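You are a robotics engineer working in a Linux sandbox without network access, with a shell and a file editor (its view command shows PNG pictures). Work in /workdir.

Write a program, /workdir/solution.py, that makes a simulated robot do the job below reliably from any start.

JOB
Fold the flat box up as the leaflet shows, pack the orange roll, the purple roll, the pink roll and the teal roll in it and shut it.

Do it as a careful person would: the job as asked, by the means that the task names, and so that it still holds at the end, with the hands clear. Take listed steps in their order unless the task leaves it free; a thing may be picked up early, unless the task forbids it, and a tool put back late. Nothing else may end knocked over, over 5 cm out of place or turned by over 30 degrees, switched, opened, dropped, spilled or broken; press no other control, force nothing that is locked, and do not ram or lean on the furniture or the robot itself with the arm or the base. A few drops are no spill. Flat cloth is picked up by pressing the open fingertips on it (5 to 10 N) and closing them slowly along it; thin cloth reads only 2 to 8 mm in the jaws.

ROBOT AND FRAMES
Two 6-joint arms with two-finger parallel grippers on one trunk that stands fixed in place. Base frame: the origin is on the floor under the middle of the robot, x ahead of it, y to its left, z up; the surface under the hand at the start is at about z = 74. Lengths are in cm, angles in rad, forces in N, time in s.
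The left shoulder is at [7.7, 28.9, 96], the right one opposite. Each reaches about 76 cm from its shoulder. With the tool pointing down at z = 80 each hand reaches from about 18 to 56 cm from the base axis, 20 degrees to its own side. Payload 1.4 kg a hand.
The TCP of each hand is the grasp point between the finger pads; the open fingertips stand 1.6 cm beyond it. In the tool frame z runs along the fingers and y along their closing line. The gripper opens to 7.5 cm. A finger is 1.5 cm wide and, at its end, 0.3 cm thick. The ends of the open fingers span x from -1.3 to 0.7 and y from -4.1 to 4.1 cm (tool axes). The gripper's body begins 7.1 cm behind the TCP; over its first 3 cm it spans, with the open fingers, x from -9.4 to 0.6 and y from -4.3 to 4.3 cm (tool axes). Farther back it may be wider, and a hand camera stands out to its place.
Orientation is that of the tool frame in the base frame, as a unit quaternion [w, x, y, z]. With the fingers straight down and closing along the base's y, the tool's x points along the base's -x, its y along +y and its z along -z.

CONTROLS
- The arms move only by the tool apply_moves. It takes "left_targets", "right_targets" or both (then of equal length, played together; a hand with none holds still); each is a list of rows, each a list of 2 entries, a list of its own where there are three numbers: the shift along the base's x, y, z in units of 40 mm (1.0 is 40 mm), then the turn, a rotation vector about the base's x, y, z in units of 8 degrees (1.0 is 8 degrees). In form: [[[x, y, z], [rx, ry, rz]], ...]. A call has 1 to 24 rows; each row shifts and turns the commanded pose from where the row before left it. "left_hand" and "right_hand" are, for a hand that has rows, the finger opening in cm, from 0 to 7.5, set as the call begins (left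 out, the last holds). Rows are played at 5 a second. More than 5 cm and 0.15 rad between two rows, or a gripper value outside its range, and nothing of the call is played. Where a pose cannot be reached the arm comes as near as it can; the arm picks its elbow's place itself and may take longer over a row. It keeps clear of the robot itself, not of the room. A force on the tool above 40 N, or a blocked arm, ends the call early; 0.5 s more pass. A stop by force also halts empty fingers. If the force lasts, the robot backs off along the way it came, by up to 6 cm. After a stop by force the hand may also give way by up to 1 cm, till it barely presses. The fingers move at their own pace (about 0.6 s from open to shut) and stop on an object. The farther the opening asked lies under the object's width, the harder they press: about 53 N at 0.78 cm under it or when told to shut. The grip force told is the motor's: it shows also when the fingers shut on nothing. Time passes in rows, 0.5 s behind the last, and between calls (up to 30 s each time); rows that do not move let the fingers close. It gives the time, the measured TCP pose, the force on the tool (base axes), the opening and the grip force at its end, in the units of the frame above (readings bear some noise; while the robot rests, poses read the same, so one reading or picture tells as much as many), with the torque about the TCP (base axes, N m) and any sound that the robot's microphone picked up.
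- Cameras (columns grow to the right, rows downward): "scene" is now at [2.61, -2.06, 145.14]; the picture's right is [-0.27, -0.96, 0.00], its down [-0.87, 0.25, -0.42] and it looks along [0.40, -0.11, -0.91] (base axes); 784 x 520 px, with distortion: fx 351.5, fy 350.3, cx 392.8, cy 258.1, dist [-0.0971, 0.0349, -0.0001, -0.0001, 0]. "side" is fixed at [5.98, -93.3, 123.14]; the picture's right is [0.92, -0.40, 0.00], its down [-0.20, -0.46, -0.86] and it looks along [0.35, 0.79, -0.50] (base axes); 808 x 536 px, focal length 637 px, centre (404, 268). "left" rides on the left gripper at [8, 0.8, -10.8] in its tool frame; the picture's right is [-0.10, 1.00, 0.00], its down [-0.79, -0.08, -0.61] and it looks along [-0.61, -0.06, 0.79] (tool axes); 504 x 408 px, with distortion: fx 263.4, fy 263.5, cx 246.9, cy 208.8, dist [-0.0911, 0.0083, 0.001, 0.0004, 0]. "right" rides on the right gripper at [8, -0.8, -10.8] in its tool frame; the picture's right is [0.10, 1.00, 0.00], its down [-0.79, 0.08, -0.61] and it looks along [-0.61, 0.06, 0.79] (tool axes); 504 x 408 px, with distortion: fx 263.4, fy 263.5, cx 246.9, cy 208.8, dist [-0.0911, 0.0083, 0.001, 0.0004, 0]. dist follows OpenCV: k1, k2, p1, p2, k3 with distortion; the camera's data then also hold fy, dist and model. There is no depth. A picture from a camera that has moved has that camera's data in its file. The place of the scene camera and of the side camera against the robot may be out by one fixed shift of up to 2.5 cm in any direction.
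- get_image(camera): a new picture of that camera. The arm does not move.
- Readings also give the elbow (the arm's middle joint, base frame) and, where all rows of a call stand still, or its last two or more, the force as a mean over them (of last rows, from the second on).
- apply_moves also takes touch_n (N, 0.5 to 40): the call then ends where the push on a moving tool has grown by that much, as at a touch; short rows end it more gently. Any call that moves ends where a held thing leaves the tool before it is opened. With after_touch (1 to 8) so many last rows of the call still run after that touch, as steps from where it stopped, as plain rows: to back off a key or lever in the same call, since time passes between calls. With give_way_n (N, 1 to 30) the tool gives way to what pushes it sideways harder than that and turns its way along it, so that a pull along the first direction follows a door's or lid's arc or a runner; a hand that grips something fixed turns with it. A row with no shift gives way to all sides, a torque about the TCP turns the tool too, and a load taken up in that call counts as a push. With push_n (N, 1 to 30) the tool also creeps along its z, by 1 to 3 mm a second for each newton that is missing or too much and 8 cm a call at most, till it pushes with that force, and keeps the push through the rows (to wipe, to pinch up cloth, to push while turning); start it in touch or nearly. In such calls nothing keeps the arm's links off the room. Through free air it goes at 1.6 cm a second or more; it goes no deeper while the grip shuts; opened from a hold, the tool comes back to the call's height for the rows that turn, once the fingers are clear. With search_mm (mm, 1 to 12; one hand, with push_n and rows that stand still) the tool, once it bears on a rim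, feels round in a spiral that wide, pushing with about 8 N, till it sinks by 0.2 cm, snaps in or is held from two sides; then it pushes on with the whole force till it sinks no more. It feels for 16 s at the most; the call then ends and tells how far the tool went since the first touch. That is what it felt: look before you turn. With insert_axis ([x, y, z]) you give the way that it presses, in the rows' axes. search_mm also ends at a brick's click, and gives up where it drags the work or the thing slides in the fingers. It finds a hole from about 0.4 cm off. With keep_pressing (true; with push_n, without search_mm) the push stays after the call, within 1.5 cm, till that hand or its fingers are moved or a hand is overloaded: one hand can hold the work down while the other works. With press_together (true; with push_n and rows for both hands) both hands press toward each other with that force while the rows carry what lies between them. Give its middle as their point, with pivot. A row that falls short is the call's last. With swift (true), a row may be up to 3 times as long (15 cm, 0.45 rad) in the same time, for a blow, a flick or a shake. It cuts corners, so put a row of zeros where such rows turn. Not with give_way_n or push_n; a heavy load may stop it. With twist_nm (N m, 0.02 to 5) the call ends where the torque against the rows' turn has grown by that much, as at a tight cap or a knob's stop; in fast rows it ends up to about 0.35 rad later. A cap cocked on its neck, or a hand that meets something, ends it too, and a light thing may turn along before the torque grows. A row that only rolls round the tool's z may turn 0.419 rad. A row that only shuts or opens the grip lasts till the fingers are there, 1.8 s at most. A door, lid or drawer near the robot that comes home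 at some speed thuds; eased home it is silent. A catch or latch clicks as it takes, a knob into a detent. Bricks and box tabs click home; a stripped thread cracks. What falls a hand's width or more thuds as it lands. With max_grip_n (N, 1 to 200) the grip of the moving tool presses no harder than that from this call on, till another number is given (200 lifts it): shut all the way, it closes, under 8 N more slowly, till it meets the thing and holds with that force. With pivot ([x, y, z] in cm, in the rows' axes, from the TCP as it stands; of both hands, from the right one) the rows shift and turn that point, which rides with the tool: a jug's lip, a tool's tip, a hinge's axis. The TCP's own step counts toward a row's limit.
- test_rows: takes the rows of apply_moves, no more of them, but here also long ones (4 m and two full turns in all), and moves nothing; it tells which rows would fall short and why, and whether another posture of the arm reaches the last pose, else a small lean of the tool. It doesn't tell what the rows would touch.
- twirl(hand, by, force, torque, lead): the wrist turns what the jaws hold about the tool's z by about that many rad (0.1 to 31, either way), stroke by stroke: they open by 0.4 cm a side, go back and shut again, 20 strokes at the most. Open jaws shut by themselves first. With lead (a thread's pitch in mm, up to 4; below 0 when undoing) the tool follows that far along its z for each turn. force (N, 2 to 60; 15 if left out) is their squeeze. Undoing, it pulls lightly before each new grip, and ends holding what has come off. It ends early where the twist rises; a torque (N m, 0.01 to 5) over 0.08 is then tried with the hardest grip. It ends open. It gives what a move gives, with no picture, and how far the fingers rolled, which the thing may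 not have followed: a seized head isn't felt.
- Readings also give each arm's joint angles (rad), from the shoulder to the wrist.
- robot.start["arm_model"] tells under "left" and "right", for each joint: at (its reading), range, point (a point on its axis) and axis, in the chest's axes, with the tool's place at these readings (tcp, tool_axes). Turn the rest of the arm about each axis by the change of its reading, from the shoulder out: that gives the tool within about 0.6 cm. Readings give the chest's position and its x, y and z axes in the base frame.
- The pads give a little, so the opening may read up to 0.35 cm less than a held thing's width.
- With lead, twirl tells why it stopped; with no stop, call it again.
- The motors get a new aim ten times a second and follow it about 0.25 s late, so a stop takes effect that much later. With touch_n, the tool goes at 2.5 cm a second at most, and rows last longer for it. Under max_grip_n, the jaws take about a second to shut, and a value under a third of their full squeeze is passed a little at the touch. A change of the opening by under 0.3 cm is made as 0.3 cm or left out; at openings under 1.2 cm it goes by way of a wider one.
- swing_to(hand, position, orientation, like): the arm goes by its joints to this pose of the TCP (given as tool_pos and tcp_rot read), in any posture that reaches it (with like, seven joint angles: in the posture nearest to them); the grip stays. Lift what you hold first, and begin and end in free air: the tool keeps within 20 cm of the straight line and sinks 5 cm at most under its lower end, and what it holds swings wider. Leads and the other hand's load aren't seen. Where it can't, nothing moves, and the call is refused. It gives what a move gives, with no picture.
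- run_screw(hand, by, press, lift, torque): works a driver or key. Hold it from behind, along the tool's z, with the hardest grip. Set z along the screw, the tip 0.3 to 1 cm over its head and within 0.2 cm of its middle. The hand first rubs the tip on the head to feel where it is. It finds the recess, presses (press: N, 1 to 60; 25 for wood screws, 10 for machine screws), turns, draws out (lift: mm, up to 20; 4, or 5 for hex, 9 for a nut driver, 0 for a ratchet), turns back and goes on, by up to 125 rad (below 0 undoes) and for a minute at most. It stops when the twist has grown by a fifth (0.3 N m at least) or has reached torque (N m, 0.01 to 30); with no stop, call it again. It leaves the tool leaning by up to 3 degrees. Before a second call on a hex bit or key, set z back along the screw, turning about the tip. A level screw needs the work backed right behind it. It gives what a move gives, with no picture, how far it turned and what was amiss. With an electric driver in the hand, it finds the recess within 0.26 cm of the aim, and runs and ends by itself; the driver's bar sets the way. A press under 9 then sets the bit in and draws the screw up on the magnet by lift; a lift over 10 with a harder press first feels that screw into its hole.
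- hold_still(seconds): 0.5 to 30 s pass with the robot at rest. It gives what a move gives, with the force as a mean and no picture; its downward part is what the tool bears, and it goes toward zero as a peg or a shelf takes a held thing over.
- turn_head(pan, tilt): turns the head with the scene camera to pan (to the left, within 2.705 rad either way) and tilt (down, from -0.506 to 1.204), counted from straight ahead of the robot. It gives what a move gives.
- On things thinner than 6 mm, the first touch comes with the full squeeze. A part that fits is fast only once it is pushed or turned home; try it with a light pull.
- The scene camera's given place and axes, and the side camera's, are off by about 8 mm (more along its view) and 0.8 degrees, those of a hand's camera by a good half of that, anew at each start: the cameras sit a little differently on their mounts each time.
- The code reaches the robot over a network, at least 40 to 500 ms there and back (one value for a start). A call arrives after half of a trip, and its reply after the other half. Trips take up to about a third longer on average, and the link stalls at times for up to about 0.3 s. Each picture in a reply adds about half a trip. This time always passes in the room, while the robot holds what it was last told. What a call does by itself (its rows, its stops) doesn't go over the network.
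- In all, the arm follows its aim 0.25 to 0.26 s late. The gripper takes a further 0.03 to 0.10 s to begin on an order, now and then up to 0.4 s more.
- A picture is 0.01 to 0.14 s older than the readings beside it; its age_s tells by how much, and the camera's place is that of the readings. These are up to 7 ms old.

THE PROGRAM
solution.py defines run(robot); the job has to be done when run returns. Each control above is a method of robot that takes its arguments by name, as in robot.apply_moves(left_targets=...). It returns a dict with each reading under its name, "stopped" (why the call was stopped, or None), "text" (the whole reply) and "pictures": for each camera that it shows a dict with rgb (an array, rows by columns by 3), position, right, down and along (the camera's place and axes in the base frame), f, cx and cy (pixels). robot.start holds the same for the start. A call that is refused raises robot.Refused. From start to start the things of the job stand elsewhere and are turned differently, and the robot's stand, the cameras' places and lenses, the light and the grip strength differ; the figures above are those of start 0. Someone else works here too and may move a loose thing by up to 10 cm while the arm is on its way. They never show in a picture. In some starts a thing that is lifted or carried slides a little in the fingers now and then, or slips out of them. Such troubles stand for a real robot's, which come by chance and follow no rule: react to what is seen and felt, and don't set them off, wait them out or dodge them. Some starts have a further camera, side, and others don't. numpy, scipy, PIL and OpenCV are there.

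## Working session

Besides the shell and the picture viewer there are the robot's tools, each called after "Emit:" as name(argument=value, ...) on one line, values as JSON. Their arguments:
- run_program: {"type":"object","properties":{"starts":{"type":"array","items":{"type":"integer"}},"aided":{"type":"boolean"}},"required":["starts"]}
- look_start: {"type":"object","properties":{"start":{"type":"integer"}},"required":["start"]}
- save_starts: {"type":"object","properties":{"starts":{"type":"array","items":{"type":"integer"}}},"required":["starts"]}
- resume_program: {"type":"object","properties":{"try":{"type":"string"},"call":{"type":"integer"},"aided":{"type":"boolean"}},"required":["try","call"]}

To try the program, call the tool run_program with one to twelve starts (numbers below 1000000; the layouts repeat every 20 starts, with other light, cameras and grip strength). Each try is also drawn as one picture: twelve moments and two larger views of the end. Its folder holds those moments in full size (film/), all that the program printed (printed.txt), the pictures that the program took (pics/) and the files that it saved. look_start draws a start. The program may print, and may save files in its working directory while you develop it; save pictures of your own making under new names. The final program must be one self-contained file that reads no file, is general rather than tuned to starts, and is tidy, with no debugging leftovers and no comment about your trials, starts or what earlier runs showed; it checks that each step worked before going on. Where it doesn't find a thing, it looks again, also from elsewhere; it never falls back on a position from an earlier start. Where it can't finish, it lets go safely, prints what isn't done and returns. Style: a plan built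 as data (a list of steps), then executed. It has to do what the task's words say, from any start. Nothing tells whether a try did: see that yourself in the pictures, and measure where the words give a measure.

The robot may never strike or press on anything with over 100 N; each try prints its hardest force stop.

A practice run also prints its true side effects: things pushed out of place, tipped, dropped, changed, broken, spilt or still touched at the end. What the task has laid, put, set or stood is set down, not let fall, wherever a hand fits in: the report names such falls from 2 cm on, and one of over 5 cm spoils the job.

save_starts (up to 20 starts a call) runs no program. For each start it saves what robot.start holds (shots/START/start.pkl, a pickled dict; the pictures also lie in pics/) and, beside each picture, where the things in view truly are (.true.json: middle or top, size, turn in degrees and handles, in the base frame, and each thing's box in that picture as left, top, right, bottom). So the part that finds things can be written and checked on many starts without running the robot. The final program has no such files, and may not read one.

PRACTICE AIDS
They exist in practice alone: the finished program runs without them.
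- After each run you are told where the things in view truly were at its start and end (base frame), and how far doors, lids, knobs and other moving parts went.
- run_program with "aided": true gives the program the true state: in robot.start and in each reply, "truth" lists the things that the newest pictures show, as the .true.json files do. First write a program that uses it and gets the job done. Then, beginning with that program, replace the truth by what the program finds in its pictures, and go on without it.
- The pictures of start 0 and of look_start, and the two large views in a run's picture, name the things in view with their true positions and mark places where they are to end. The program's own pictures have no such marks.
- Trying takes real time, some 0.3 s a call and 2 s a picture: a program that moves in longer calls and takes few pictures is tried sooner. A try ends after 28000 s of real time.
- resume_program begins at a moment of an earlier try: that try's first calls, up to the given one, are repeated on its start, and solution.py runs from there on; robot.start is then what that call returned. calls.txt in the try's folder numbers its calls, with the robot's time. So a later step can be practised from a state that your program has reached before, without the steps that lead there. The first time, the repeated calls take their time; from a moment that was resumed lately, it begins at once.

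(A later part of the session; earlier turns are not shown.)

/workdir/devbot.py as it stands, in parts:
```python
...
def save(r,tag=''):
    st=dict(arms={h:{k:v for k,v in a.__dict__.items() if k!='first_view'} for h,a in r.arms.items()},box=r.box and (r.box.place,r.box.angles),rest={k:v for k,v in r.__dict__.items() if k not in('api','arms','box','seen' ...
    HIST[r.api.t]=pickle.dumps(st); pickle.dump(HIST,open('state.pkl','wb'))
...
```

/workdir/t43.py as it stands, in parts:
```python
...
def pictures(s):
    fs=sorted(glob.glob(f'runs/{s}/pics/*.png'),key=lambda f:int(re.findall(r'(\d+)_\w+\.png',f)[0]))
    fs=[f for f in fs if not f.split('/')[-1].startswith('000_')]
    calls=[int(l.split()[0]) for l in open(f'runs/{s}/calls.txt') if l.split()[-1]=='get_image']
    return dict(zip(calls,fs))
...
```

```bash
cd /workdir; sed -n '/def lower/,/def look/p' src/c_robot.py; sed -n '/^def find_roll/,/^def /p' src/b_where.py
```

```text
    def lower(self, arm, pose, top, free):
        """Bring the hand down to a pose. Friction turns a sideways correction into a swerve, so the hand makes none
        below the height free: it comes down that far from the height top until it is on its mark."""
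        aim = pose[0]
        for _ in range(4):
            self.move(arm, *(lifted((aim, pose[1]), height) for height in (top, free)), step=.6, wait=1)
            stray = arm.tip - (pose[0] + free * UP + TIP * pose[1][:, 2])
            if abs(stray @ pose[1][:, 1]) < .22 and np.linalg.norm(stray) < .5:
                break
            aim = pose[0] + np.clip(aim - pose[0] - .8 * stray, -1, 1) * vec(1, 1, .6)
        self.move(arm, (aim, pose[1]), step=.5, wait=1)

    def rise(self, arm, by=5):
        """Lift the hand. Shut fingers open a little, since card that they have been pressed on may cling to them."""
        path = [arm.raised(arm.goal, height) for height in np.linspace(0, by, int(by) + 1)[1:]]
        self.play({arm.name: path}, {arm.name: 1.3} if arm.opening < .08 else None)

    def other(self, arm):
        return self.arms["left" if arm.name == "right" else "right"]

    def clearance(self, arm, q, opening, box=None, touching=(), other=True, press=0, graze=1):
        """How far the arm stays from everything at joints q. The fingers may be on the panels named in touching."""
        centres, radii = arm.balls(q, opening)
        soft = centres[..., 2:] - TABLE
        if box or self.box:
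            soft = np.concatenate([soft, (box or self.box).distances(centres)], -1)
        if touching:
            soft[..., :2 * len(FINGER_BALLS), :] += np.where(np.isin(["base"] + NAMES, ["base", *touching]), np.inf, graze)
        soft = soft.min(-1)
        as_told = arm.balls(q - arm.offset + arm.give(q, wrench(-1.2 * press * UP)), opening)[0]
        gaps = [soft, np.minimum(block_distance(centres, *PLATFORM), block_distance(as_told, *PLATFORM)) - .7 - self.wary]
        own = np.linalg.norm(centres[..., None, :] - centres[..., None, UPPER_BALLS, :], axis=-1).min(-1) - 6.5
        own[..., UPPER_BALLS.start:UPPER_BALLS.stop + 7] = np.inf
        gaps += [own, LEFTMOST - centres[..., 1]]
        if self.leaflet:
            gaps.append(leaflet_distance(centres, *self.leaflet))
        if "rolls" not in touching:
            gaps += [cylinder_distance(centres, place, TRAY_REACH - .8, TRAY_TOP) for place in self.tray]
        for place in self.rolls.values():
            gaps.append(cylinder_distance(centres, place, ROLL_RADIUS + .8 * ("rolls" not in touching), ROLL_FLOOR + ROLL_HEIGHT))
            gaps[-1][..., :2 * len(FINGER_BALLS)] += np.inf if "rolls" in touching else 0
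        if other is not False:
            partner = self.other(arm)
            joints, width = (partner.goal[None], partner.opening) if other is True else (other, WIDE)
            places, sizes = partner.balls(joints, width)
            places, sizes = places.reshape(-1, 3), np.tile(sizes, len(places))
            squares = (centres ** 2).sum(-1)[..., None] + (places ** 2).sum(-1) - 2 * centres @ places.T
            gaps.append((np.sqrt(np.maximum(squares, 0)) - sizes).min(-1) - 2.7 - self.wary)
        return (np.min(gaps, 0) - radii).min(-1)

    def travel(self, arm, pose, grip=None):
        """Go to a pose through free air, round whatever is in the way."""
        start, end = arm.goal, arm.joints(*pose)
        if arm.margin(end, 0) < -.03:
            raise Failed(f"the {arm.name} arm cannot reach there")
        width = max(arm.opening, grip or 0)

        def line(*stops):
            return np.concatenate([np.linspace(a, b, 2 + int(np.abs((b - a) * vec(55, 45, 40, 30, 28, 22)).max() / 2.5))[1:]
                                   for a, b in zip(stops, stops[1:])])

        raised = arm.raised
        ends = self.clearance(arm, np.array([start, end]), width)
        routes = [()] + [(raised(start, a), raised(end, b)) for a, b in ((4, 4), (9, 9), (3, 14), (14, 3), (18, 18))]
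        random = np.random.default_rng(0)
        for _ in range(150):
            via = np.clip(raised((start + end) / 2, 8) + random.normal(0, .4, 6), LOWEST + .1, HIGHEST - .1)
            routes.append((raised(start, random.uniform(0, 14)), via, raised(end, random.uniform(0, 14))))
        best = -np.inf, None
        for route in routes:
            path = line(start, *route, end)
            steps = np.arange(1, len(path) + 1)
            wanted = np.minimum(2.5, np.minimum(ends[0] - .2 + .2 * steps, ends[1] - .4 + .2 * steps[::-1]))
            spare = (self.clearance(arm, path, width) - wanted).min()
            best = max(best, (spare, path), key=lambda pair: pair[0])
            if spare >= 0:
                break
        if best[0] < -1.5:
            raise Failed(f"no free way for the {arm.name} hand")
        arm.trim = np.zeros(6)
        self.play({arm.name: best[1]}, None if grip is None else {arm.name: grip}, wait=2)
        if arm.unsure or np.linalg.norm(arm.now[0] - arm.pose(arm.goal)[0]) > 1.9:
            *xyz, w = Rotation.from_matrix(arm.told[1]).as_quat()
            self.take(self.api.swing_to(hand=arm.name, position=list(arm.told[0]), orientation=[w, *xyz]))
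            arm.unsure = False

    def park(self, arm):
        self.travel(arm, arm.pose(PARKED[arm.name]), WIDE)

    def make_way(self, arm, poses):
        """Park the other hand if it is near any of these poses and holds no card."""
        partner = self.other(arm)
        q = arm.joints(np.array([p for p, _ in poses]), np.array([R for _, R in poses]))
        centres = [each.balls(joints, WIDE)[0].reshape(-1, 3) for each, joints in ((arm, q), (partner, partner.goal))]
        if np.linalg.norm(centres[0][:, None] - centres[1], axis=-1).min() < 18 and not partner.pinches():
            self.park(partner)

    # ------------------------------------------------------------ looking

    def view(self, camera):
        """A new picture. A hand camera's pose is corrected by all that is known of its arm."""
        view = View(self.api.get_image(camera=camera)["pictures"][camera])
        if camera in self.arms:
            arm = self.arms[camera]
            place, axes = arm.camera
            arm.reading = placed(view.eye, view.R @ axes.T, place)
            if len(arm.mounts) < 5 and (arm.opening > 5 or not arm.mounts):
                arm.mounts.append(mount_shift(view, arm.reading, arm.opening))
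            p, R = arm.now
            view.eye, view.R = p + R @ (place + np.median(arm.mounts, 0)), R @ axes
        else:
            view = view.shifted(self.scene_error)
        balls = [[part[:-4 if name == camera else None] for part in arm.balls(arm.q, arm.opening)]
                 for name, arm in self.arms.items()]
        view.cover(np.vstack([b[0] for b in balls]), np.concatenate([b[1] for b in balls]) + .1)
        view.sort_pixels()
        return view

    def look(self, camera, ranges=None, slid=.6, guesses=None, view=None):
def find_roll(view, colour, floor=ROLL_FLOOR):
    """The middle of a roll that lies flat at this height; None if it is not seen."""
    mask = tinted(colours(view), colour).astype(np.uint8)
    _, _, stats, middles = cv2.connectedComponentsWithStats(cv2.morphologyEx(mask, cv2.MORPH_CLOSE, np.ones((3, 3))))
    mask = cv2.GaussianBlur(mask.astype(np.float32), (0, 0), 1)
    ring = np.array([turn(UP, angle) @ X for angle in range(0, 360, 8)])
    best = .4, None
    for i in 1 + np.argsort(-stats[1:, 4])[:4]:
        middle = view.on_plane(middles[i], floor + 1.8)[0] - 1.8 * UP
        if stats[i, 4] < 40 or not 10 < middle[0] < 80 or abs(middle[1]) > 80:
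            continue
        for step, count, band in ((.25, 10, .45), (.06, 5, .25)):
            rim = ROLL_RADIUS * ring + ROLL_HEIGHT * UP * (ring @ (view.eye - middle) < ROLL_RADIUS)[:, None]
            shifts = np.stack(np.meshgrid(*[np.arange(-count, count + 1) * step] * 2, 0), -1).reshape(-1, 3)
            inside, outside = (sample(mask, view.project((middle + shifts)[:, None] + rim + k * band * ring)) for k in (-1, 1))
            scores = (inside - outside).mean(1)
            middle = middle + shifts[scores.argmax()]
        best = max(best, (scores.max(), middle[:2]), key=lambda pair: pair[0])
    return best[1]


CELL = .5
MAP = np.stack(np.meshgrid(np.arange(10, 90, CELL), np.arange(-90, 50, CELL), TABLE, indexing="ij"), -1)[:, :, 0]
HIDDEN = MAP[..., 0] < 20       # the robot's own plate hides this much of the table


def from_above(view, image):
```

```bash
cd /workdir; ls runs | sed 's/_.*//' | uniq -c | tail -22 | tr '\n' ' '; echo; for d in runs/1[01]*_start*; do if grep -q "^== 15" $d/notes.txt 2>/dev/null; then echo "$(basename $d) $(sed -n '/^== 15 /,/^== 20 /p' $d/notes.txt | grep -E "^(pack|FAILED|slide|HEARD|STOP)" | sed -E 's/^pack ([a-z]+) ([lr]).*/\1-\2/; s/^slide.*/slide/' | cut -c1-60 | uniq -c | sed -E 's/^ +1 //; s/^ +//' | tr '\n' ';')"; fi; done
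```

```text
      1 095       1 096       1 097      10 098       4 099       4 100       4 101       4 102       6 103       3 104       3 105       4 106       6 107       6 108       8 109      12 110       1 111      12 112      12 113      12 114       4 115      12 116 
109_start12 orange-l;purple-r;pink-l;teal-r;
109_start14 orange-r;purple-r;pink-l;teal-r;
109_start2 orange-l;purple-r;pink-l;teal-r;
109_start4 orange-l;purple-r;pink-l;teal-r;
110_start0 orange-r;purple-r;pink-l;teal-r;
110_start1 orange-l;purple-r;pink-l;teal-r;
110_start16 orange-r;purple-r;pink-l;teal-r;STOP 1045 stopped in row 6 (right hand): the held thing left;FAILED the teal roll slipped;teal-r;
110_start5 orange-l;purple-r;pink-l;teal-r;FAILED the teal roll is not where it was;teal-r;
110_start6 orange-r;FAILED the orange roll is not where it was;orange-r;purple-r;pink-l;teal-r;
110_start9 orange-l;purple-l;pink-l;teal-l;
112_start22 orange-l;purple-r;pink-l;teal-r;
112_start23 orange-l;purple-l;pink-l;teal-l;
112_start24 orange-l;purple-r;pink-l;teal-r;
112_start27 orange-l;purple-r;pink-l;teal-r;
112_start28 orange-r;purple-r;pink-l;teal-r;
112_start30 orange-l;purple-r;pink-l;teal-r;
112_start31 orange-r;purple-r;FAILED the purple roll is not where it was;purple-r;pink-l;teal-r;FAILED the fingers missed the teal roll;6 FAILED the teal roll cannot be seen;
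112_start32 orange-r;purple-r;pink-l;teal-r;
112_start33 orange-r;purple-r;pink-l;teal-r;
112_start34 orange-r;purple-r;pink-l;teal-r;
112_start35 orange-r;purple-r;pink-r;teal-l;FAILED the box is not seen where it should be;6 FAILED the teal roll cannot be seen;
112_start39 orange-r;purple-r;pink-l;teal-r;
113_start40 orange-r;purple-r;pink-l;teal-l;
113_start41 orange-l;purple-r;pink-l;FAILED the pink roll is not seen in the box;teal-r;FAILED the teal roll is not where it was;teal-r;
113_start43 orange-l;purple-l;pink-l;teal-l;
113_start45 orange-l;purple-r;pink-l;teal-r;
113_start46 orange-r;purple-r;pink-l;teal-r;
113_start48 orange-r;purple-r;pink-r;teal-r;
113_start49 orange-l;purple-l;FAILED the purple roll is not where it was;purple-l;pink-l;teal-l;FAILED the teal roll is not seen in the box;
113_start52 orange-r;purple-r;pink-l;teal-r;FAILED the box is not seen where it should be;teal-r;
113_start55 orange-r;FAILED the fingers missed the orange roll;STOP 1390 stopped in row 4 (right hand): the held thing left;orange-r;purple-r;pink-r;teal-r;
113_start56 orange-r;purple-r;pink-l;teal-r;
113_start57 orange-l;purple-r;pink-l;teal-r;
113_start58 orange-l;purple-l;pink-l;teal-r;
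114_start61 orange-r;purple-r;pink-l;teal-r;
114_start62 orange-l;purple-r;pink-l;teal-r;
114_start63 orange-l;FAILED the orange roll is not where it was;orange-l;purple-r;pink-l;teal-l;
114_start68 orange-r;purple-r;pink-l;teal-r;
114_start72 orange-r;purple-r;FAILED the fingers missed the purple roll;6 FAILED the purple roll cannot be seen;
114_start74 orange-r;purple-r;pink-l;teal-r;FAILED the fingers missed the teal roll;6 FAILED the teal roll cannot be seen;
114_start75 orange-r;purple-r;pink-r;teal-r;
114_start76 orange-r;purple-r;FAILED the purple roll is not where it was;purple-r;pink-l;teal-r;
114_start77 orange-l;purple-r;pink-l;teal-r;
116_start80 orange-r;purple-r;pink-l;teal-r;
116_start84 orange-l;purple-r;pink-l;teal-r;
116_start86 orange-r;purple-r;pink-l;pink-r;teal-r;slide;2 teal-r;FAILED the teal roll is not where it was;teal-r;FAILED the teal roll is not where it was;teal-r;FAILED the teal roll is not where it was;teal-r;FAILED the teal roll is not where it was;teal-r;FAILED the teal roll is not where it was;teal-r;FAILED the teal roll is not where it was;teal-r;FAILED the teal roll is not where it was;
116_start87 orange-l;purple-r;pink-l;teal-r;
116_start89 orange-l;purple-l;pink-l;teal-l;
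116_start90 orange-l;purple-r;pink-l;teal-l;slide;teal-r;teal-l;teal-r;
116_start91 orange-r;purple-r;pink-l;teal-r;
116_start92 orange-r;purple-r;pink-l;teal-r;STOP 1170 stopped in row 6 (right hand): the held thing left;FAILED the teal roll slipped;teal-r;
116_start93 orange-r;purple-r;pink-l;teal-r;
116_start94 orange-r;purple-r;pink-l;teal-r;
116_start98 orange-l;purple-r;pink-l;2 teal-r;
116_start99 orange-r;purple-r;2 pink-l;2 teal-r;
```

```bash
cd /workdir; for d in runs/116_start*; do echo $(basename $d); grep -E "^[0-9]+ (set_down|rise:874|lower:869)" $d/log.txt | grep -B2 -A1 "set_down:1851" | grep -v '^--' | awk '{printf "%s %s %s %s %s| ", substr($2,1,3),$4,$6,$7,($10$11); if ($2 ~ /^rise/) print ""}' ; done | cut -c1-200
```

```text
116_start80
low e0.0,-0.2,0.0 F0,-1,2 T-6,4,2 | set e0.0,-0.2,0.0 F0,0,2 T-2,2,1 | set e0.0,-0.2,-0.1 F-1,0,2 T-2,-1,-2 | ris e0.4,0.0,-0.1 F0,0,-2 T0,-3,6 | 
low e0.1,-0.2,0.0 F-1,0,2 T-1,3,4 | set e0.1,-0.2,-0.1 F1,0,4 T7,0,2 | set e0.2,-0.2,0.0 F-1,1,1 T3,3,-3 | ris e0.3,-0.2,-0.2 F0,0,-2 T2,-3,4 | 
low e-0.5,0.4,0.1 F-1,3,6 T-11,-7,2 | set e-0.4,0.4,0.2 F0,2,7 T-7,-3,-2 | set e-0.4,0.3,-0.4 F1,1,2 T5,12,-4 | ris e0.0,0.1,-0.5 F0,1,-2 T-7,-1,-1 | 
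low e0.1,0.0,0.1 F0,0,2 T-3,7,-6 bw25| set e0.0,-0.1,0.1 F-2,-1,3 T2,5,-2 | set e0.1,0.0,0.2 F0,-1,1 T1,2,-2 | ris e0.3,0.0,-0.2 F0,1,-2 T0,-2,-3 | 
116_start84
low e-0.4,0.2,0.2 F-1,0,6 T8,-6,4 | set e-0.4,0.2,0.2 F-1,0,5 T1,-11,6 | set e-0.4,0.2,0.3 F0,0,0 T-2,2,2 | ris e-0.2,0.1,-0.6 F0,1,-2 T-4,0,1 | 
low e0.1,0.1,0.1 F0,0,1 T-6,3,2 | set e-0.1,0.1,-0.1 F-1,-1,1 T-1,1,3 | set e-0.1,0.1,-0.2 F0,0,0 T2,-1,6 | ris e0.5,0.3,0.1 F-1,0,-2 T-1,-3,1 | 
low e-0.1,0.2,0.5 F0,1,6 T-9,-5,-4 | set e-0.1,0.1,0.6 F-1,2,7 T-7,-6,-3 | set e0.0,0.2,0.6 F0,0,0 T0,-2,3 | ris e0.2,0.0,-0.1 F0,0,-2 T-6,-3,-2 | 
low e-0.1,0.2,0.2 F0,1,1 T-2,3,-7 | set e-0.1,0.2,0.1 F-1,0,2 T-1,2,-1 | set e-0.1,0.2,0.1 F1,0,2 T-2,3,-4 | ris e0.3,0.3,0.1 F0,-1,-1 T1,-6,-5 | 
116_start86
low e0.1,-0.1,0.1 F1,0,7 T8,4,-5 | set e0.1,0.0,0.1 F1,0,7 T15,6,-5 | set e0.1,0.0,0.2 F0,0,0 T2,-1,1 | ris e0.3,-0.1,-0.4 F-1,0,-2 T6,-5,-3 | 
low e0.0,-0.1,-0.1 F-1,-1,3 T-2,-4,-7 | set e0.1,-0.1,-0.1 F0,0,3 T-1,-8,-2 | set e0.0,-0.1,-0.2 F-1,0,3 T1,-2,-3 | ris e0.5,0.0,-0.5 F1,-1,-2 T2,-5,0 | 
low e0.0,0.0,-0.1 F1,-1,4 T-5,-6,-1 | set e0.0,0.0,-0.1 F0,-1,4 T-6,-5,-4 | set e-0.2,0.0,-0.1 F-1,0,0 T0,1,1 | ris e0.3,0.3,-0.3 F-1,0,-2 T2,-6,4 | 
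low e0.1,-0.2,-0.1 F0,-1,5 T2,-8,-4 | set e0.1,-0.2,-0.1 F0,0,5 T0,-13,-4 | set e-0.1,-0.3,0.0 F0,0,1 T1,-1,-1 | ris e0.6,0.0,-0.3 F0,0,-2 T3,-3,-3 fbe79B40.4,-11.7,-5.0| 
116_start87
low e-0.3,0.1,0.2 F0,0,5 T-2,-4,5 | set e-0.3,0.1,0.2 F0,0,6 T-1,-12,3 | set e-0.2,0.1,0.3 F-1,0,-1 T-1,3,0 | ris e-0.1,-0.1,-0.5 F0,0,-2 T-3,-3,-1 | 
low e0.2,-0.3,0.2 F1,-1,1 T-2,4,5 | set e0.2,-0.3,0.1 F1,0,1 T2,8,4 | set e0.1,-0.2,0.1 F0,-1,1 T0,6,4 | ris e0.4,-0.2,-0.1 F1,0,-2 T3,-7,3 | 
low e-0.4,0.2,0.0 F1,1,5 T-10,-1,-1 | set e-0.4,0.2,0.0 F0,2,6 T-9,-2,-3 | set e-0.3,0.2,0.1 F0,0,0 T-2,1,1 | ris e-0.2,0.1,-0.4 F0,0,-1 T1,-3,-1 | 
low e-0.1,0.1,0.2 F0,0,2 T-5,6,-2 | set e-0.1,0.1,0.2 F0,1,2 T-3,5,-4 | set e0.1,0.1,0.2 F1,1,2 T-1,0,-6 | ris e0.4,0.2,0.1 F0,0,-2 T-3,-4,-2 | 
116_start89
low e-0.2,0.3,0.8 F-1,1,5 T-1,1,5 | set e-0.1,0.3,0.8 F-2,1,7 T6,-14,8 | set e-0.2,0.3,0.1 F-2,1,4 T-8,7,-1 | ris e0.2,0.1,-0.3 F0,-1,-2 T-6,4,0 | 
low e-0.1,-0.1,0.9 F-1,1,5 T15,5,1 | set e-0.1,-0.1,0.9 F-1,0,5 T13,9,4 | set e-0.1,0.0,0.4 F0,1,4 T-10,11,-7 B40.0,-10.6,-2.0| ris e0.0,0.0,-0.2 F0,1,-2 T-4,-3,0 | 
low e-0.1,0.2,0.7 F0,1,6 T-16,-9,-6 | set e-0.1,0.2,0.7 F0,1,7 T-15,-10,-2 | set e-0.1,0.2,0.0 F1,0,3 T4,11,-7 | ris e0.2,0.0,-0.1 F0,0,-2 T-3,-5,-5 | 
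low e-0.2,0.1,0.7 F-1,-1,6 T0,-9,4 | set e-0.1,0.1,0.7 F-1,0,6 T-1,-16,5 | set e0.0,0.0,0.1 F0,0,2 T-1,5,6 | ris e0.3,0.0,-0.2 F0,0,-2 T-5,-4,3 | 
116_start90
low e-0.1,-0.1,0.0 F1,1,4 T20,4,-3 | set e-0.1,-0.1,0.0 F1,0,3 T19,4,-3 | set e0.0,-0.2,0.0 F0,-1,1 T5,-1,-5 | ris e0.2,-0.2,-0.2 F0,0,-2 T-2,-5,0 | 
low e-0.9,-0.3,-0.4 F-1,0,1 T-3,-3,-3 | set e-0.9,-0.4,-0.4 F-2,0,4 T-3,-9,-4 | set e-0.7,-0.3,-0.4 F0,0,1 T-5,2,-5 | ris e-0.2,-0.1,-0.3 F-1,0,-2 T-1,-7,-2 | 
low e0.1,0.0,0.6 F0,2,6 T-11,6,-7 | set e0.2,0.0,0.7 F1,1,7 T-8,-1,-2 | set e0.1,0.1,-0.1 F1,1,3 T-1,-2,-5 | ris e0.4,-0.1,-0.2 F0,0,-2 T-6,-5,-7 | 
low e0.1,0.1,0.1 F-1,3,4 T3,0,-9 | set e0.1,0.1,0.1 F-2,3,4 T5,-5,-6 | set e0.1,0.0,-0.2 F0,1,1 T4,3,-2 | ris e0.6,-0.3,-0.2 F1,1,-1 T-5,1,-6 | 
116_start91
low e-0.3,-0.3,-0.3 F0,-1,5 T4,2,1 | set e-0.3,-0.3,-0.3 F1,-1,5 T5,2,3 | set e-0.2,-0.2,-0.5 F0,-1,2 T-2,1,3 | ris e0.1,0.0,-0.4 F0,0,-1 T-2,-6,1 | 
low e-0.3,-0.4,-0.3 F1,0,5 T5,-6,-1 | set e-0.3,-0.4,-0.3 F1,0,5 T7,-4,1 | set e-0.3,-0.4,-0.4 F0,-1,1 T-7,1,1 | ris e0.1,-0.2,-0.6 F0,0,-2 T-2,-6,1 | 
low e0.0,0.1,0.1 F2,-1,4 T-2,-4,0 | set e0.0,0.0,0.1 F2,-1,4 T-6,-5,4 | set e-0.1,0.1,-0.1 F0,0,2 T7,-6,5 | ris e0.2,-0.1,0.2 F0,0,-1 T2,-10,4 | 
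low e-0.4,0.0,-0.4 F-1,-1,5 T-12,-7,-9 | set e-0.3,0.0,-0.4 F-1,1,5 T-5,-11,-5 | set e-0.3,0.1,-0.4 F0,1,3 T-7,-1,0 B39.5,-15.1,-9.0| ris e-0.1,0.2,-0.3 F0,-1,-2 T3,0,0 | 
116_start92
low e-0.3,-0.2,0.0 F1,0,5 T7,-3,-1 | set e-0.3,-0.2,0.0 F1,-1,4 T6,-2,1 | set e-0.4,-0.2,0.1 F-1,0,0 T2,2,2 | ris e0.1,0.0,-0.3 F0,0,-1 T-5,-5,1 | 
low e-0.3,-0.2,-0.1 F-1,0,3 T-5,-5,-4 | set e-0.3,-0.2,-0.2 F0,-1,3 T-4,-8,-4 | set e-0.3,-0.1,-0.1 F1,1,1 T5,-4,1 | ris e0.1,-0.1,-0.2 F0,0,-2 T-2,-8,0 | 
low e0.0,0.0,0.7 F-2,1,7 T-6,-4,-1 | set e0.0,0.0,0.7 F-2,3,7 T-6,-4,-3 | set e0.2,0.0,0.8 F1,0,0 T2,2,3 | ris e0.2,0.0,-0.1 F0,0,-2 T-4,-3,-2 | 
low e-0.2,0.0,0.2 F0,0,5 T4,-3,-3 | set e-0.2,0.0,0.2 F-1,-2,6 T2,-8,2 | set e-0.2,0.0,0.3 F0,1,1 T-2,1,-1 | ris e0.4,0.2,0.2 F-1,0,-3 T0,-4,-1 | 
116_start93
low e0.1,-0.5,0.0 F0,0,1 T-1,6,4 | set e0.1,-0.5,0.0 F-1,-1,1 T1,4,4 | set e0.1,-0.5,0.0 F0,-1,1 T4,0,5 | ris e0.4,-0.3,-0.1 F0,-1,-2 T0,-4,4 | 
low e0.1,-0.6,0.0 F-1,0,4 T5,-2,1 | set e0.1,-0.5,0.0 F0,0,4 T8,-6,3 | set e0.2,-0.5,-0.1 F0,0,2 T-1,6,4 | ris e0.5,-0.4,-0.2 F0,0,-1 T2,-5,2 | 
low e-0.1,-0.1,0.6 F-1,2,6 T-9,0,-3 | set e-0.1,-0.1,0.6 F0,2,6 T-10,-2,-8 | set e-0.2,-0.1,0.0 F-1,3,3 T2,-8,-1 | ris e0.2,-0.3,-0.2 F0,0,-2 T-6,-2,-5 | 
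low e0.0,-0.3,0.0 F0,0,2 T-5,1,-3 | set e0.1,-0.3,0.0 F-1,0,2 T-4,6,-6 | set e0.1,-0.3,-0.1 F1,1,1 T-2,3,-3 | ris e0.4,-0.1,-0.1 F1,1,-1 T0,-1,-2 | 
116_start94
low e0.2,-0.2,0.2 F1,-1,2 T0,2,2 | set e0.2,-0.2,0.2 F1,0,2 T1,3,6 | set e0.2,-0.2,0.1 F-1,-1,2 T0,1,-1 | ris e0.3,-0.1,0.0 F0,-1,-1 T1,-4,-1 | 
low e0.1,0.1,0.2 F0,1,1 T-4,-2,-7 | set e0.0,0.1,0.1 F-1,0,1 T-5,5,-3 | set e0.0,0.1,0.1 F0,1,1 T-3,1,0 | ris e0.1,0.1,0.0 F-1,0,-1 T-6,-7,-2 | 
low e-0.4,0.4,0.3 F0,0,5 T-12,3,-4 | set e-0.4,0.4,0.4 F1,1,7 T-14,4,-2 | set e-0.4,0.4,0.4 F0,-1,0 T-4,2,0 | ris e-0.1,0.1,-0.4 F0,0,-3 T-4,-3,-5 | 
low e0.0,0.2,0.2 F-1,0,2 T0,4,-1 | set e0.0,0.2,0.2 F-1,0,3 T4,1,-4 | set e-0.1,0.1,0.1 F-1,0,2 T-6,-2,-1 | ris e0.1,0.1,-0.1 F-1,1,-1 T-2,-1,-5 | 
116_start98
low e-0.3,0.1,-0.1 F-1,-1,3 T1,0,3 | set e-0.3,0.1,-0.1 F-1,0,4 T-1,-5,0 | set e-0.2,0.1,-0.3 F1,-1,2 T6,5,1 | ris e0.0,0.0,-0.3 F-1,-1,-2 T-6,1,0 | 
low e-0.1,-0.2,-0.3 F1,1,1 T3,8,1 | set e-0.2,-0.2,-0.3 F0,0,1 T1,5,4 | set e-0.2,-0.2,-0.3 F0,0,2 T-1,8,2 | ris e0.1,-0.1,-0.2 F0,-1,-1 T3,-1,2 | 
low e-0.2,0.0,0.4 F0,1,6 T-4,-2,-3 | set e-0.3,0.0,0.4 F0,1,5 T-6,-6,-5 | set e-0.3,0.1,-0.1 F0,0,2 T-1,5,-3 | ris e-0.1,-0.1,-0.2 F-1,1,-2 T-3,-3,-3 | 
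low e-0.2,0.2,0.0 F-2,-1,5 T6,1,4 B41.3,-12.6,-6.0| set e-0.2,0.2,0.0 F-1,-1,5 T3,0,3 | set e-0.1,0.3,-0.1 F-1,1,2 T-3,0,-2 | ris e0.2,0.3,-0.2 F0,0,-2 T-2,-2,2 | 
116_start99
low e0.0,0.0,-0.1 F1,0,2 T-7,3,1 | set e0.0,0.1,-0.2 F1,1,4 T5,5,1 | set e0.0,0.0,-0.1 F-1,0,0 T0,1,-1 | ris e0.1,0.0,-0.3 F0,-1,-2 T-5,-7,6 | 
low e-0.2,0.1,-0.1 F0,1,3 T-1,-5,-8 | set e-0.2,0.1,-0.1 F0,1,5 T-2,-8,-9 | set e-0.2,0.2,0.0 F0,-1,0 T-2,-2,0 | ris e0.1,0.1,-0.3 F0,-1,-2 T1,-5,-5 | 
low e-0.1,-0.1,0.7 F1,1,5 T-6,-6,1 | set e-0.1,-0.1,0.7 F0,1,6 T-4,-11,-1 | set e0.0,0.0,0.8 F0,0,0 T1,-3,0 | ris e0.0,-0.1,0.0 F-1,0,-2 T-2,-2,-1 | 
low e-0.1,0.1,0.1 F0,-1,5 T2,0,-3 | set e-0.1,0.1,0.1 F-2,0,6 T7,-7,-7 | set e-0.1,0.2,0.2 F0,0,0 T-2,2,-1 | ris e0.1,0.1,-0.3 F0,0,-2 T0,-4,-3 | 
```

```bash
cd /workdir; export OMP_NUM_THREADS=1 OPENBLAS_NUM_THREADS=1; cat > pm.py <<'E'
# pm.py RUN from to [cols]: montage of the program's pictures between two calls
from t43 import *
from PIL import Image,ImageDraw
P=pictures(sys.argv[1]); ks=[k for k in P if int(sys.argv[2])<=k<=int(sys.argv[3])]; c=int(sys.argv[4]) if len(sys.argv)>4 else 4
w,h=420,340
W=Image.new('RGB',(w*c,h*((len(ks)+c-1)//c)))
for i,k in enumerate(ks):
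    m=Image.open(P[k]).convert('RGB').resize((w,h)); ImageDraw.Draw(m).text((4,4),str(k),fill=(255,255,0)); W.paste(m,(w*(i%c),h*(i//c)))
W.save('v/m.png')
E
grep -n "^== 1[89]\|^== 20" runs/116_start90/notes.txt; sed -n '/^# == 18/,/^# == 19/p' runs/116_start90/log.txt | cut -c1-150
```

```text
163:== 18 pack the teal roll call 1373
171:== 19 see that all rolls lie at their places call 1417
173:== 20 shut the lid call 1417
# == 18 pack the teal roll call 1373
# pack teal left -14 0 45
1374 travel:939 L12 e0.1,0.1,-0.1 r1,0,0 F0,-1,1 T0,4,6 o7.5g0 | 
# room 1.8 1.8 [0.55 0.3 ]
1376 lower:864 L7 e0.2,-0.2,0.1 r0,0,0 F0,0,2 T5,-1,4 o7.5g0 | 
1377 lower:869 L7 e0.2,-0.2,0.0 r0,0,0 F0,-1,0 T2,5,3 o7.5g0 | 
1378 carry:1874 L7 e0.1,0.0,-0.1 r0,0,0 F-1,0,4 T5,-1,5 o5.2g16 | 
1379 rise:874 L5 e0.4,-0.2,-0.1 r0,-1,0 F0,0,-2 T-1,-3,-2 o5.2g16 | 
1380 travel:939 L24 e0.3,0.0,-0.3 r0,0,0 F2,-1,0 T5,5,-6 o5.2g17 | 
# askew [-0.03  0.04] False
# look left 123/177 -0.1,0.0,-0.1 0.0,0.1,0.1 [410, 402]
1382 lower:864 L5 e-0.1,0.3,-0.4 r1,1,0 F-2,1,0 T2,1,-2 o5.2g16 | 
1383 lower:864 L8 e-0.1,0.4,-0.6 r1,1,0 F0,0,0 T6,1,-2 o5.2g16 | 
1384 lower:869 L11 e0.1,0.1,0.1 r1,0,0 F-1,3,4 T3,0,-9 o5.2g16 | 
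1385 set_down:1850 L2 e0.1,0.1,0.1 r1,0,0 F-2,3,4 T5,-5,-6 o5.2g16 | 
1386 set_down:1851 L5 e0.1,0.0,-0.2 r1,0,0 F0,1,1 T4,3,-2 o6.4g0 | 
1387 rise:874 L6 e0.6,-0.3,-0.2 r0,0,0 F1,1,-1 T-5,1,-6 o6.4g0 | 
1388 carry:1891 L2 e0.4,-0.1,-0.1 r1,0,0 F0,0,-1 T1,-1,-1 o6.4g0 | 
# look left 122/165 -0.1,-0.1,-0.2 0.2,0.2,0.0 [433, 425]
# room ['plan_carry'] -0.29 1 [ 39.   -10.     0.26]
# slide [ 38.5 -11.9   0.3] [ 39.   -10.     0.26] {'right': array([-0.,  8.,  4.])}
1390 travel:939 L24 e2.9,-2.4,0.3 r-1,2,-5 F2,0,2 T-7,0,9 o7.4g0 | 
1391 travel:939 L4 e0.2,-0.3,0.2 r0,0,0 F2,-1,2 T3,4,6 o7.4g0 | 
1392 travel:939 R24 e5.4,-21.6,7.9 r3,-10,-20 F-5,-1,-1 T3,-8,3 o0.0g13 d24/0.39/0.55 | 
1393 travel:939 R14 e-1.0,-0.2,-0.1 r0,1,0 F-5,-4,0 T1,-8,4 o0.0g12 | 
# look right 80/106 0.2,-0.1,-0.1 0.1,0.1,0.1 [501, 494]
1395 land:851 R10 e-0.7,0.0,-0.2 r0,1,0 F1,0,2 T-2,9,2 o0.0g12 | 
1396 land:856 R2 e-0.7,-0.1,-0.2 r0,1,0 F0,0,0 T-1,5,3 o0.0g13 | 
1397 land:856 R2 e-0.7,-0.1,-0.3 r0,1,0 F1,0,2 T-1,6,3 o0.0g12 | 
1398 land:856 R2 e-0.7,0.0,-0.2 r0,1,0 F1,0,2 T0,5,2 o0.0g12 | 
1399 land:856 R2 e-0.7,-0.1,0.1 r0,1,0 F0,0,4 T-2,1,3 o0.0g12 | 
1400 land:856 R2 e-0.7,0.0,0.4 r0,1,0 F1,0,6 T0,-1,4 o0.0g12 | 
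1401 slide:2193 R3 e-0.7,-0.1,-0.1 r0,1,-1 F1,0,1 T-3,1,7 o0.0g12 | 
1402 slide:2194 R9 e-1.0,-0.3,-0.1 r-1,1,-1 F-5,-5,8 T3,-6,2 o0.0g13 |  B38.9,-10.6,-2.0
1403 slide:2196 R4 e-0.9,-0.4,0.0 r-1,1,-1 F-5,-3,1 T8,-4,4 o0.0g12 | 
1404 rise:874 R8 e-0.4,0.0,-0.3 r0,0,-1 F0,-1,-2 T6,-3,2 o1.3g0 |  B38.8,-10.0,-2.0
# look right 91/125 -0.3,-0.9,-0.1 0.1,0.2,0.6 [633, 625]
# pack teal right -28 135 135
1406 travel:939 R17 e-0.7,-0.2,-0.3 r-1,0,-1 F2,1,-1 T-7,4,-5 o7.5g0 | 
# room 1.0598477042621293 -0.3 [0.85 3.65]
# pack teal left 0 300 315
1408 travel:939 R24 e11.7,5.9,-5.3 r1,2,27 F1,0,-2 T-2,-7,6 o7.5g0 d14/0.50/0.40 | 
1409 travel:939 R11 e-0.7,0.2,-1.3 r1,1,-1 F0,1,-2 T-6,1,3 o7.5g0 | 
1410 travel:939 L24 e1.4,3.7,2.5 r-2,0,14 F-5,5,-1 T-2,-2,2 o7.4g0 | 
1411 travel:939 L4 e-0.7,0.0,-0.7 r0,2,0 F-4,6,-1 T-4,-1,7 o7.4g0 | 
# room 0.2 -0.3 [-1.78 -0.47]
# pack teal right -21 225 150
1413 travel:939 L24 e3.1,-2.5,0.0 r6,5,-18 F1,1,2 T4,5,-3 o7.4g0 | 
1414 travel:939 L5 e0.0,0.0,0.1 r0,0,0 F2,0,1 T8,9,0 o7.4g0 | 
1415 travel:939 R24 e2.9,-22.3,8.4 r-5,-4,-63 F-4,0,-1 T-9,-2,-1 o7.5g0 d24/1.10/0.63 | 
1416 travel:939 R13 e-0.8,-0.2,-0.3 r0,0,-1 F-4,-2,0 T-2,-2,-5 o7.5g0 | 
# room 1.1497202580375807 -0.3 [0.63 0.13]
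# 1417 done 156s cpu 21 B39,-10,-2 d-0.4,-0.8,-1.6
# == 19 see that all rolls lie at their places call 1417
```

```bash
cd /workdir; export OMP_NUM_THREADS=1 OPENBLAS_NUM_THREADS=1; python3 pm.py 116_start90 1374 1425
```

```text
(no output)
```

View /workdir/v/m.png

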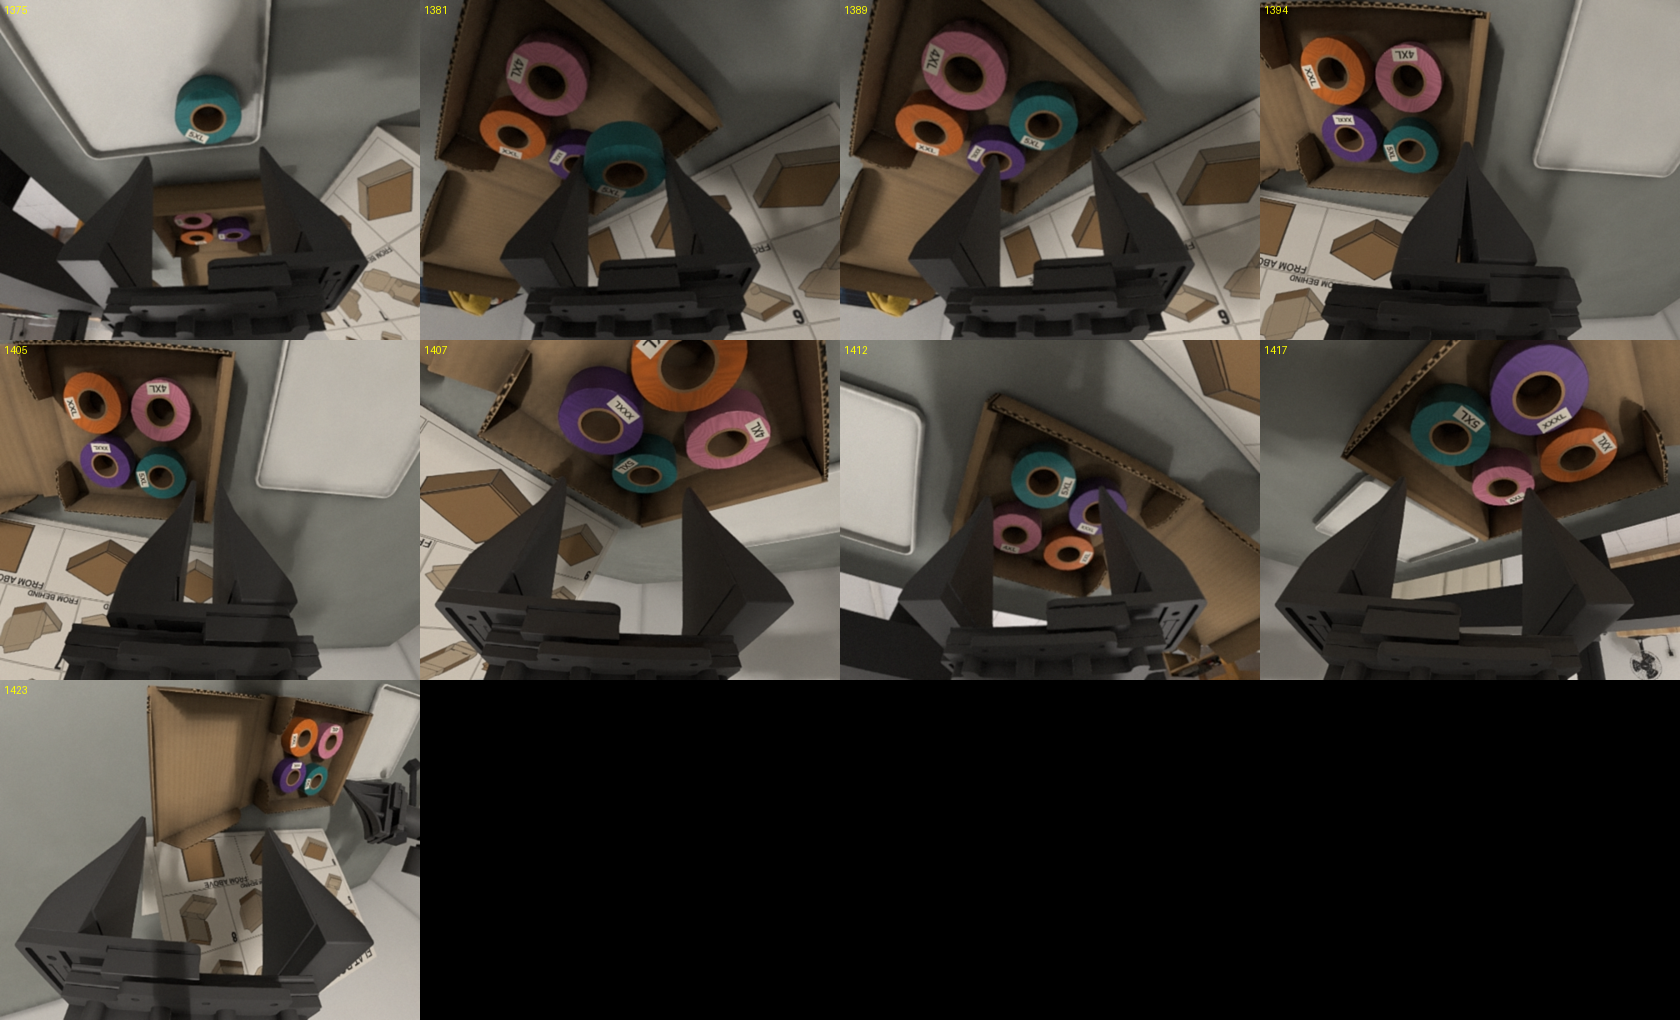

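```bash
cd /workdir; for d in runs/116_start*; do echo "$(basename $d) $(grep -E "^# room [-0-9]" $d/log.txt | sed -E 's/^# room //; s/([0-9]\.[0-9])[0-9]+/\1/g' | tr '\n' ';')"; done; cat src/i_slide.py; sed -n '/    def look/,$p' src/c_robot.py; sed -n '/    def land/,/    def lower/p' src/c_robot.py
```

```text
116_start80 1.8 1.8 [ 0.1 -0.5];1.8 1.8 [-0.1 -0.0];1.8 1.8 [-0.4  0.6];1.8 1.8 [ 0.5  -0.7];
116_start84 1.8 1.8 [-0.3  0.4];1.8 1.7 [ 0.8 -0.4];1.8 1.8 [-1.5 -0.3 ];1.8 1.8 [1.2 0.3];
116_start86 1.8 1.8 [0.7 0.0];1.8 1.8 [0.0 0.4];1.8 1.8 [-1.9 -0.5];1.8 1.5 [0.9 0.0];1.8 1.8 [ 0.0 -0.3];1.8 -0.3 [1.6 0.3];
116_start87 1.8 1.8 [-0.0  0.4];1.7 1.6 [-0.0 -0.0];1.8 1.8 [-0.0 -0.8];1.8 1.8 [ 0.5 -0.  ];
116_start89 1.8 1.8 [0.1 0.0];1.8 1.8 [0.1 0.0];1.8 1.8 [ 0.6 -0.4];1.8 1.8 [0.0 0.0];
116_start90 1.8 1.8 [-0.9  0.4];1.8 1.8 [ 1.2  -0.2];1.8 1.8 [-1.8 -0.1];1.8 1.8 [0.5 0.3 ];1.0 -0.3 [0.8 3.6];0.2 -0.3 [-1.7 -0.4];1.1 -0.3 [0.6 0.1];
116_start91 1.8 1.8 [-0.0 -0.2];1.8 1.8 [-0.0 -0.2];1.8 1.8 [-0.4 -1.8 ];1.8 1.8 [0.0 0.6];
116_start92 1.8 1.8 [0.0 0.3];1.8 1.8 [1.0 0.  ];1.8 1.8 [-1.7 -0.8];1.8 1.8 [ 0.5 -0.4];1.8 1.8 [0.9 0.1];
116_start93 1.8 1.8 [ 0.0 -0.3 ];1.8 1.8 [ 0.0 -0.1];1.8 1.8 [-0.5 -0.2];1.8 1.5 [ 0.5  -0.2];
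116_start94 1.8 1.8 [ 0.1 -0.1];1.8 1.8 [0.2 0.8];1.8 1.8 [-1.2  0.1 ];1.8 1.8 [ 0.6 -1.1];
116_start98 1.8 1.8 [-0.0  0.7];1.8 1.8 [ 0.9 -0.3];1.8 1.8 [-1.5 -0.1];1.8 0.2 [1.2 0.3];1.8 1.8 [ 0.0 -0.2];
116_start99 1.8 1.8 [-0.6  0.1];1.8 1.8 [ 0.4 -0.3];1.8 1.8 [-1.7 -0.9];1.8 1.8 [ 0.4 -0.2];1.8 0.9 [ 0.9  -0.0];1.8 1.6 [0.8 0.5 ];


# ---------------------------------------------------------------- sliding the box to where the arms can work on it

PLACES = np.array([(x, y, angle) for x in np.arange(30, 44, 1.5) for y in range(-32, -5, 2) for angle in range(-45, 21, 5)])
PRESSED = {"left": (("inner wall", 15), ("front wall", 10.6), ("base", 4), ("base", 0)),
           "right": (("flap", -30.3), ("lid", -26), ("lid", -19))}


def table_room(robot, box):
    """How far the card stays from the tray and the leaflet."""
    owners = EDGE_OWNERS[::6]
    points = np.einsum("nij,nj->ni", box.turns[owners], EDGE_POINTS[::6]) + box.shifts[owners]
    low = points[points[:, 2] < TRAY_TOP + 2]
    rolls = [place for place in robot.rolls.values() if np.abs(robot.box.local(place)).max() > 8]
    gaps = [np.linalg.norm(low[:, :2] - place, axis=1).min() - TRAY_REACH for place in robot.tray + rolls]
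    return min(gaps + [leaflet_distance(points, *robot.leaflet).min() - 2])


def stages_to(box, place, count):
    return [Box(box.place + (place - box.place) * share, box.angles) for share in np.linspace(0, 1, count + 1)]


def apart(a, b):
    """How far apart two places are, with 3 degrees for a cm."""
    return np.linalg.norm((np.asarray(a) - b) * [1, 1, 1 / 3], axis=-1)


def lies_flat(box, name, y):
    return box.on(name, (0, y, 0))[2] < TABLE + HALF + .2


def sliding_holds(robot, place, both):
    """Where the hands press the card to slide it; None if they cannot."""
    box, later, holds, partner = robot.box, stages_to(robot.box, place, 2)[1:], {}, False
    alone = [[(x, 8.3, WALL_TOP) if robot.packed else (x, y) for x in (0, -3, 3)] for y in (0, -4)]
    for name in ("right", "left"):
        arm = robot.arms[name]
        rows = [[(x, y) for x in (0, -4, 4)] for panel, y in PRESSED[name] if lies_flat(box, panel, y)] if both else alone
        poses = (brace_pose(robot, arm, row, partner, 6, later) for row in rows)
        pose = next((pose for pose in poses if pose is not None), None)
        if pose is not None:
            holds[name] = pose
            partner = joints_of(arm, [carried(pose, box, each, "base") for each in later[:1]])
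        if len(holds) == 1 + both:
            return holds
    return None


def slide(robot, place):
    """Press the card with the fingertips and slide it: with both hands where it has to turn."""
    let_go(robot)
    holds = abs(place[2] - robot.box.place[2]) > 4 and sliding_holds(robot, place, True)
    if not holds:
        place = vec(*place[:2], robot.box.place[2])
        holds = sliding_holds(robot, place, False)
    if not holds:
        raise Failed("no way to slide the box")
    note("slide", robot.box.place.round(1), place, {n: ((p + TIP * R[:, 2] - robot.box.origin) @ robot.box.R).round(0) for n, (p, R) in holds.items()})
    arms, before = [robot.arms[name] for name in holds], robot.box
    robot.make_way(arms[0], [lifted(carried(holds[arms[0].name], before, box, "base"), 3) for box in stages_to(before, place, 2)])
    for arm in arms:
        robot.travel(arm, lifted(holds[arm.name], 5), 0)
    robot.look(arms[0].name)
    boxes = stages_to(robot.box, place, 1 + int(apart(place, before.place) / .45))
    paths, loads = {}, {}
    for arm in arms:
        pose = carried(holds[arm.name], before, robot.box, "base")
        pose = lifted(pose, robot.land(arm, pose, 1))
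        poses = [carried(pose, robot.box, box, "base") for box in boxes]
        paths[arm.name] = joints_of(arm, poses)
        loads[arm.name] = wrench(2 * unit(poses[-1][0] - pose[0]) - 6 * UP, TIP * pose[1][:, 2])
        robot.move(arm, pose, load=wrench(-6 * UP, TIP * pose[1][:, 2]), wait=2)
    robot.play(paths, loads=loads, wait=3)
    robot.box = boxes[-1]
    robot.play({arm.name: [arm.goal] for arm in arms}, wait=3)
    for arm in arms:
        robot.rise(arm, 8)
    robot.look(arms[0].name, slid=2)


def suitability(robot, place, needs, floor=0):
    """The lowest rating among plans with the box at a place. Each need gives the creases' angles, a planner and its arguments."""
    trial, lowest = copy.copy(robot), 1
    if place[0] < NEAREST:
        return 0
    trial.bracing = None
    for angles, planner, *arguments in needs:
        trial.box = Box(place, {**robot.box.angles, **angles})
        lowest = min(lowest, planner(trial, *arguments)[0])
        if lowest <= floor:
            break
    return lowest


def best_place(robot, needs, wished, floor):
    """The free place that suits these needs best, if one is better than floor. The search spreads from a wished place."""
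    box, places = robot.box, PLACES.copy()
    if not lies_flat(box, "lid", -26):
        places[:, 2] = box.place[2]
    tried, best, cramped = np.array([box.place]), (floor, None), min(table_room(robot, box), 0) - .3
    for place in places[np.argsort(apart(places, wished) + .3 * apart(places, box.place))]:
        spacing = 1.4 + len(tried) / 25
        if apart(tried, place).min() < spacing or table_room(robot, Box(place, box.angles)) < 0:
            continue
        if min(table_room(robot, each) for each in stages_to(box, place, 5)[1:-1]) < cramped:
            continue
        tried = np.vstack([tried, place])
        best = max(best, (suitability(robot, place, needs, best[0]), place), key=lambda pair: pair[0])
        if best[0] >= 1.1 - len(tried) / 100 - .1 or len(tried) > 70:
            break
    return best


def make_room(robot, needs, wished=None, enough=.85):
    """Slide the box to where the coming moves go well, unless they do where it is."""
    rating = suitability(robot, robot.box.place, needs)
    if rating >= enough:
        return
    best, place = best_place(robot, needs, robot.box.place if wished is None else wished, max(rating, 0) * 1.2)
    note("room", [need[1].__name__ for need in needs], round(rating, 2), round(best, 2), place)
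    for _ in range(3 if place is not None else 0):
        slide(robot, place)
        if apart(robot.box.place, place) < 1.2 or suitability(robot, robot.box.place, needs) >= .8 * best:
            break


def planned(robot, planner, *arguments):
    """The plan for a move; where there is hardly one, the box is slid first."""
    rating, plan = planner(robot, *arguments)
    if rating < .15 or robot.box.place[0] < NEAREST:
        make_room(robot, [({}, planner, *arguments)])
        rating, plan = planner(robot, *arguments)
    if rating <= 0:
        raise Failed("the arms cannot reach the box as they need to")
    return plan
    def look(self, camera, ranges=None, slid=.6, guesses=None, view=None):
        """Measure the box with a camera, and with it that camera's own errors. Returns the view, placed against the box.

        ranges gives for each crease in doubt the span that its angle may lie in, slid is how far the box may have moved,
        and guesses are boxes to choose from.
        """
        view, ranges, arm = view or self.view(camera), ranges or {}, self.arms.get(camera)
        tries = []
        for box in guesses or [self.box]:
            link = np.zeros((6, 21))
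            link[:, :3] = -np.array([[*X, 0, 0, 0], [*Y, 0, 0, 0], np.radians([*np.cross(UP, view.eye - box.origin), *UP])]).T
            link[:, ERRORS[camera]] = arm.jacobian(arm.q, view.eye) if arm else np.eye(6)
            loose = {name: 3.0 for name in NAMES[1:] if arm and box.angles[name] and name not in ranges}
            for far in (slid, 2.5 + slid):
                doubt = self.doubt + np.diag(np.r_[far, far, 3 * far, np.zeros(18)] ** 2)
                prior = link @ doubt @ link.T + np.diag(vec(.15, .15, .15, .007, .007, .007) ** 2)
                fit = best_fit(view, box, prior, loose, ranges)
                tries.append((fit.score - 8 * (far > slid), box, link, fit, doubt, prior))
                if fit.agree > .8 * fit.count:
                    break
        _, box, link, fit, doubt, prior = max(tries, key=lambda each: each[0])
        looked(self, camera, fit, tries)
        if not fit.good:
            raise Failed("the box is not seen where it should be")
        gain = doubt @ link.T @ np.linalg.inv(prior)
        change = gain @ fit.change
        self.doubt = doubt - gain @ (prior - fit.spread) @ gain.T
        for name, each in self.arms.items():
            each.offset = each.offset + change[ERRORS[name]]
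        self.scene_error = self.scene_error + change[ERRORS["scene"]]
        self.box = Box(box.place + change[:3], {**box.angles, **{name: fit.box.angles[name] for name in ranges}})
        fit.view.eye, fit.view.R = carried((fit.view.eye, fit.view.R), box, self.box, "base")
        return fit.view
    def land(self, arm, pose, gap=.6):
        """Lower the hand in short steps until it touches; how much higher than pose it does."""
        self.move(arm, lifted(pose, gap), step=.5, wait=1)
        for height in np.arange(gap, -2.5, -.3):
            above = (arm.tip - pose[0] - TIP * pose[1][:, 2])[2]
            if arm.felt[2] > 5.5 or above > height + .85:
                return above
            self.move(arm, lifted(pose, height - .3), wait=1)
        raise Failed("the fingers found nothing to stand on")

    def lower(self, arm, pose, top, free):
```

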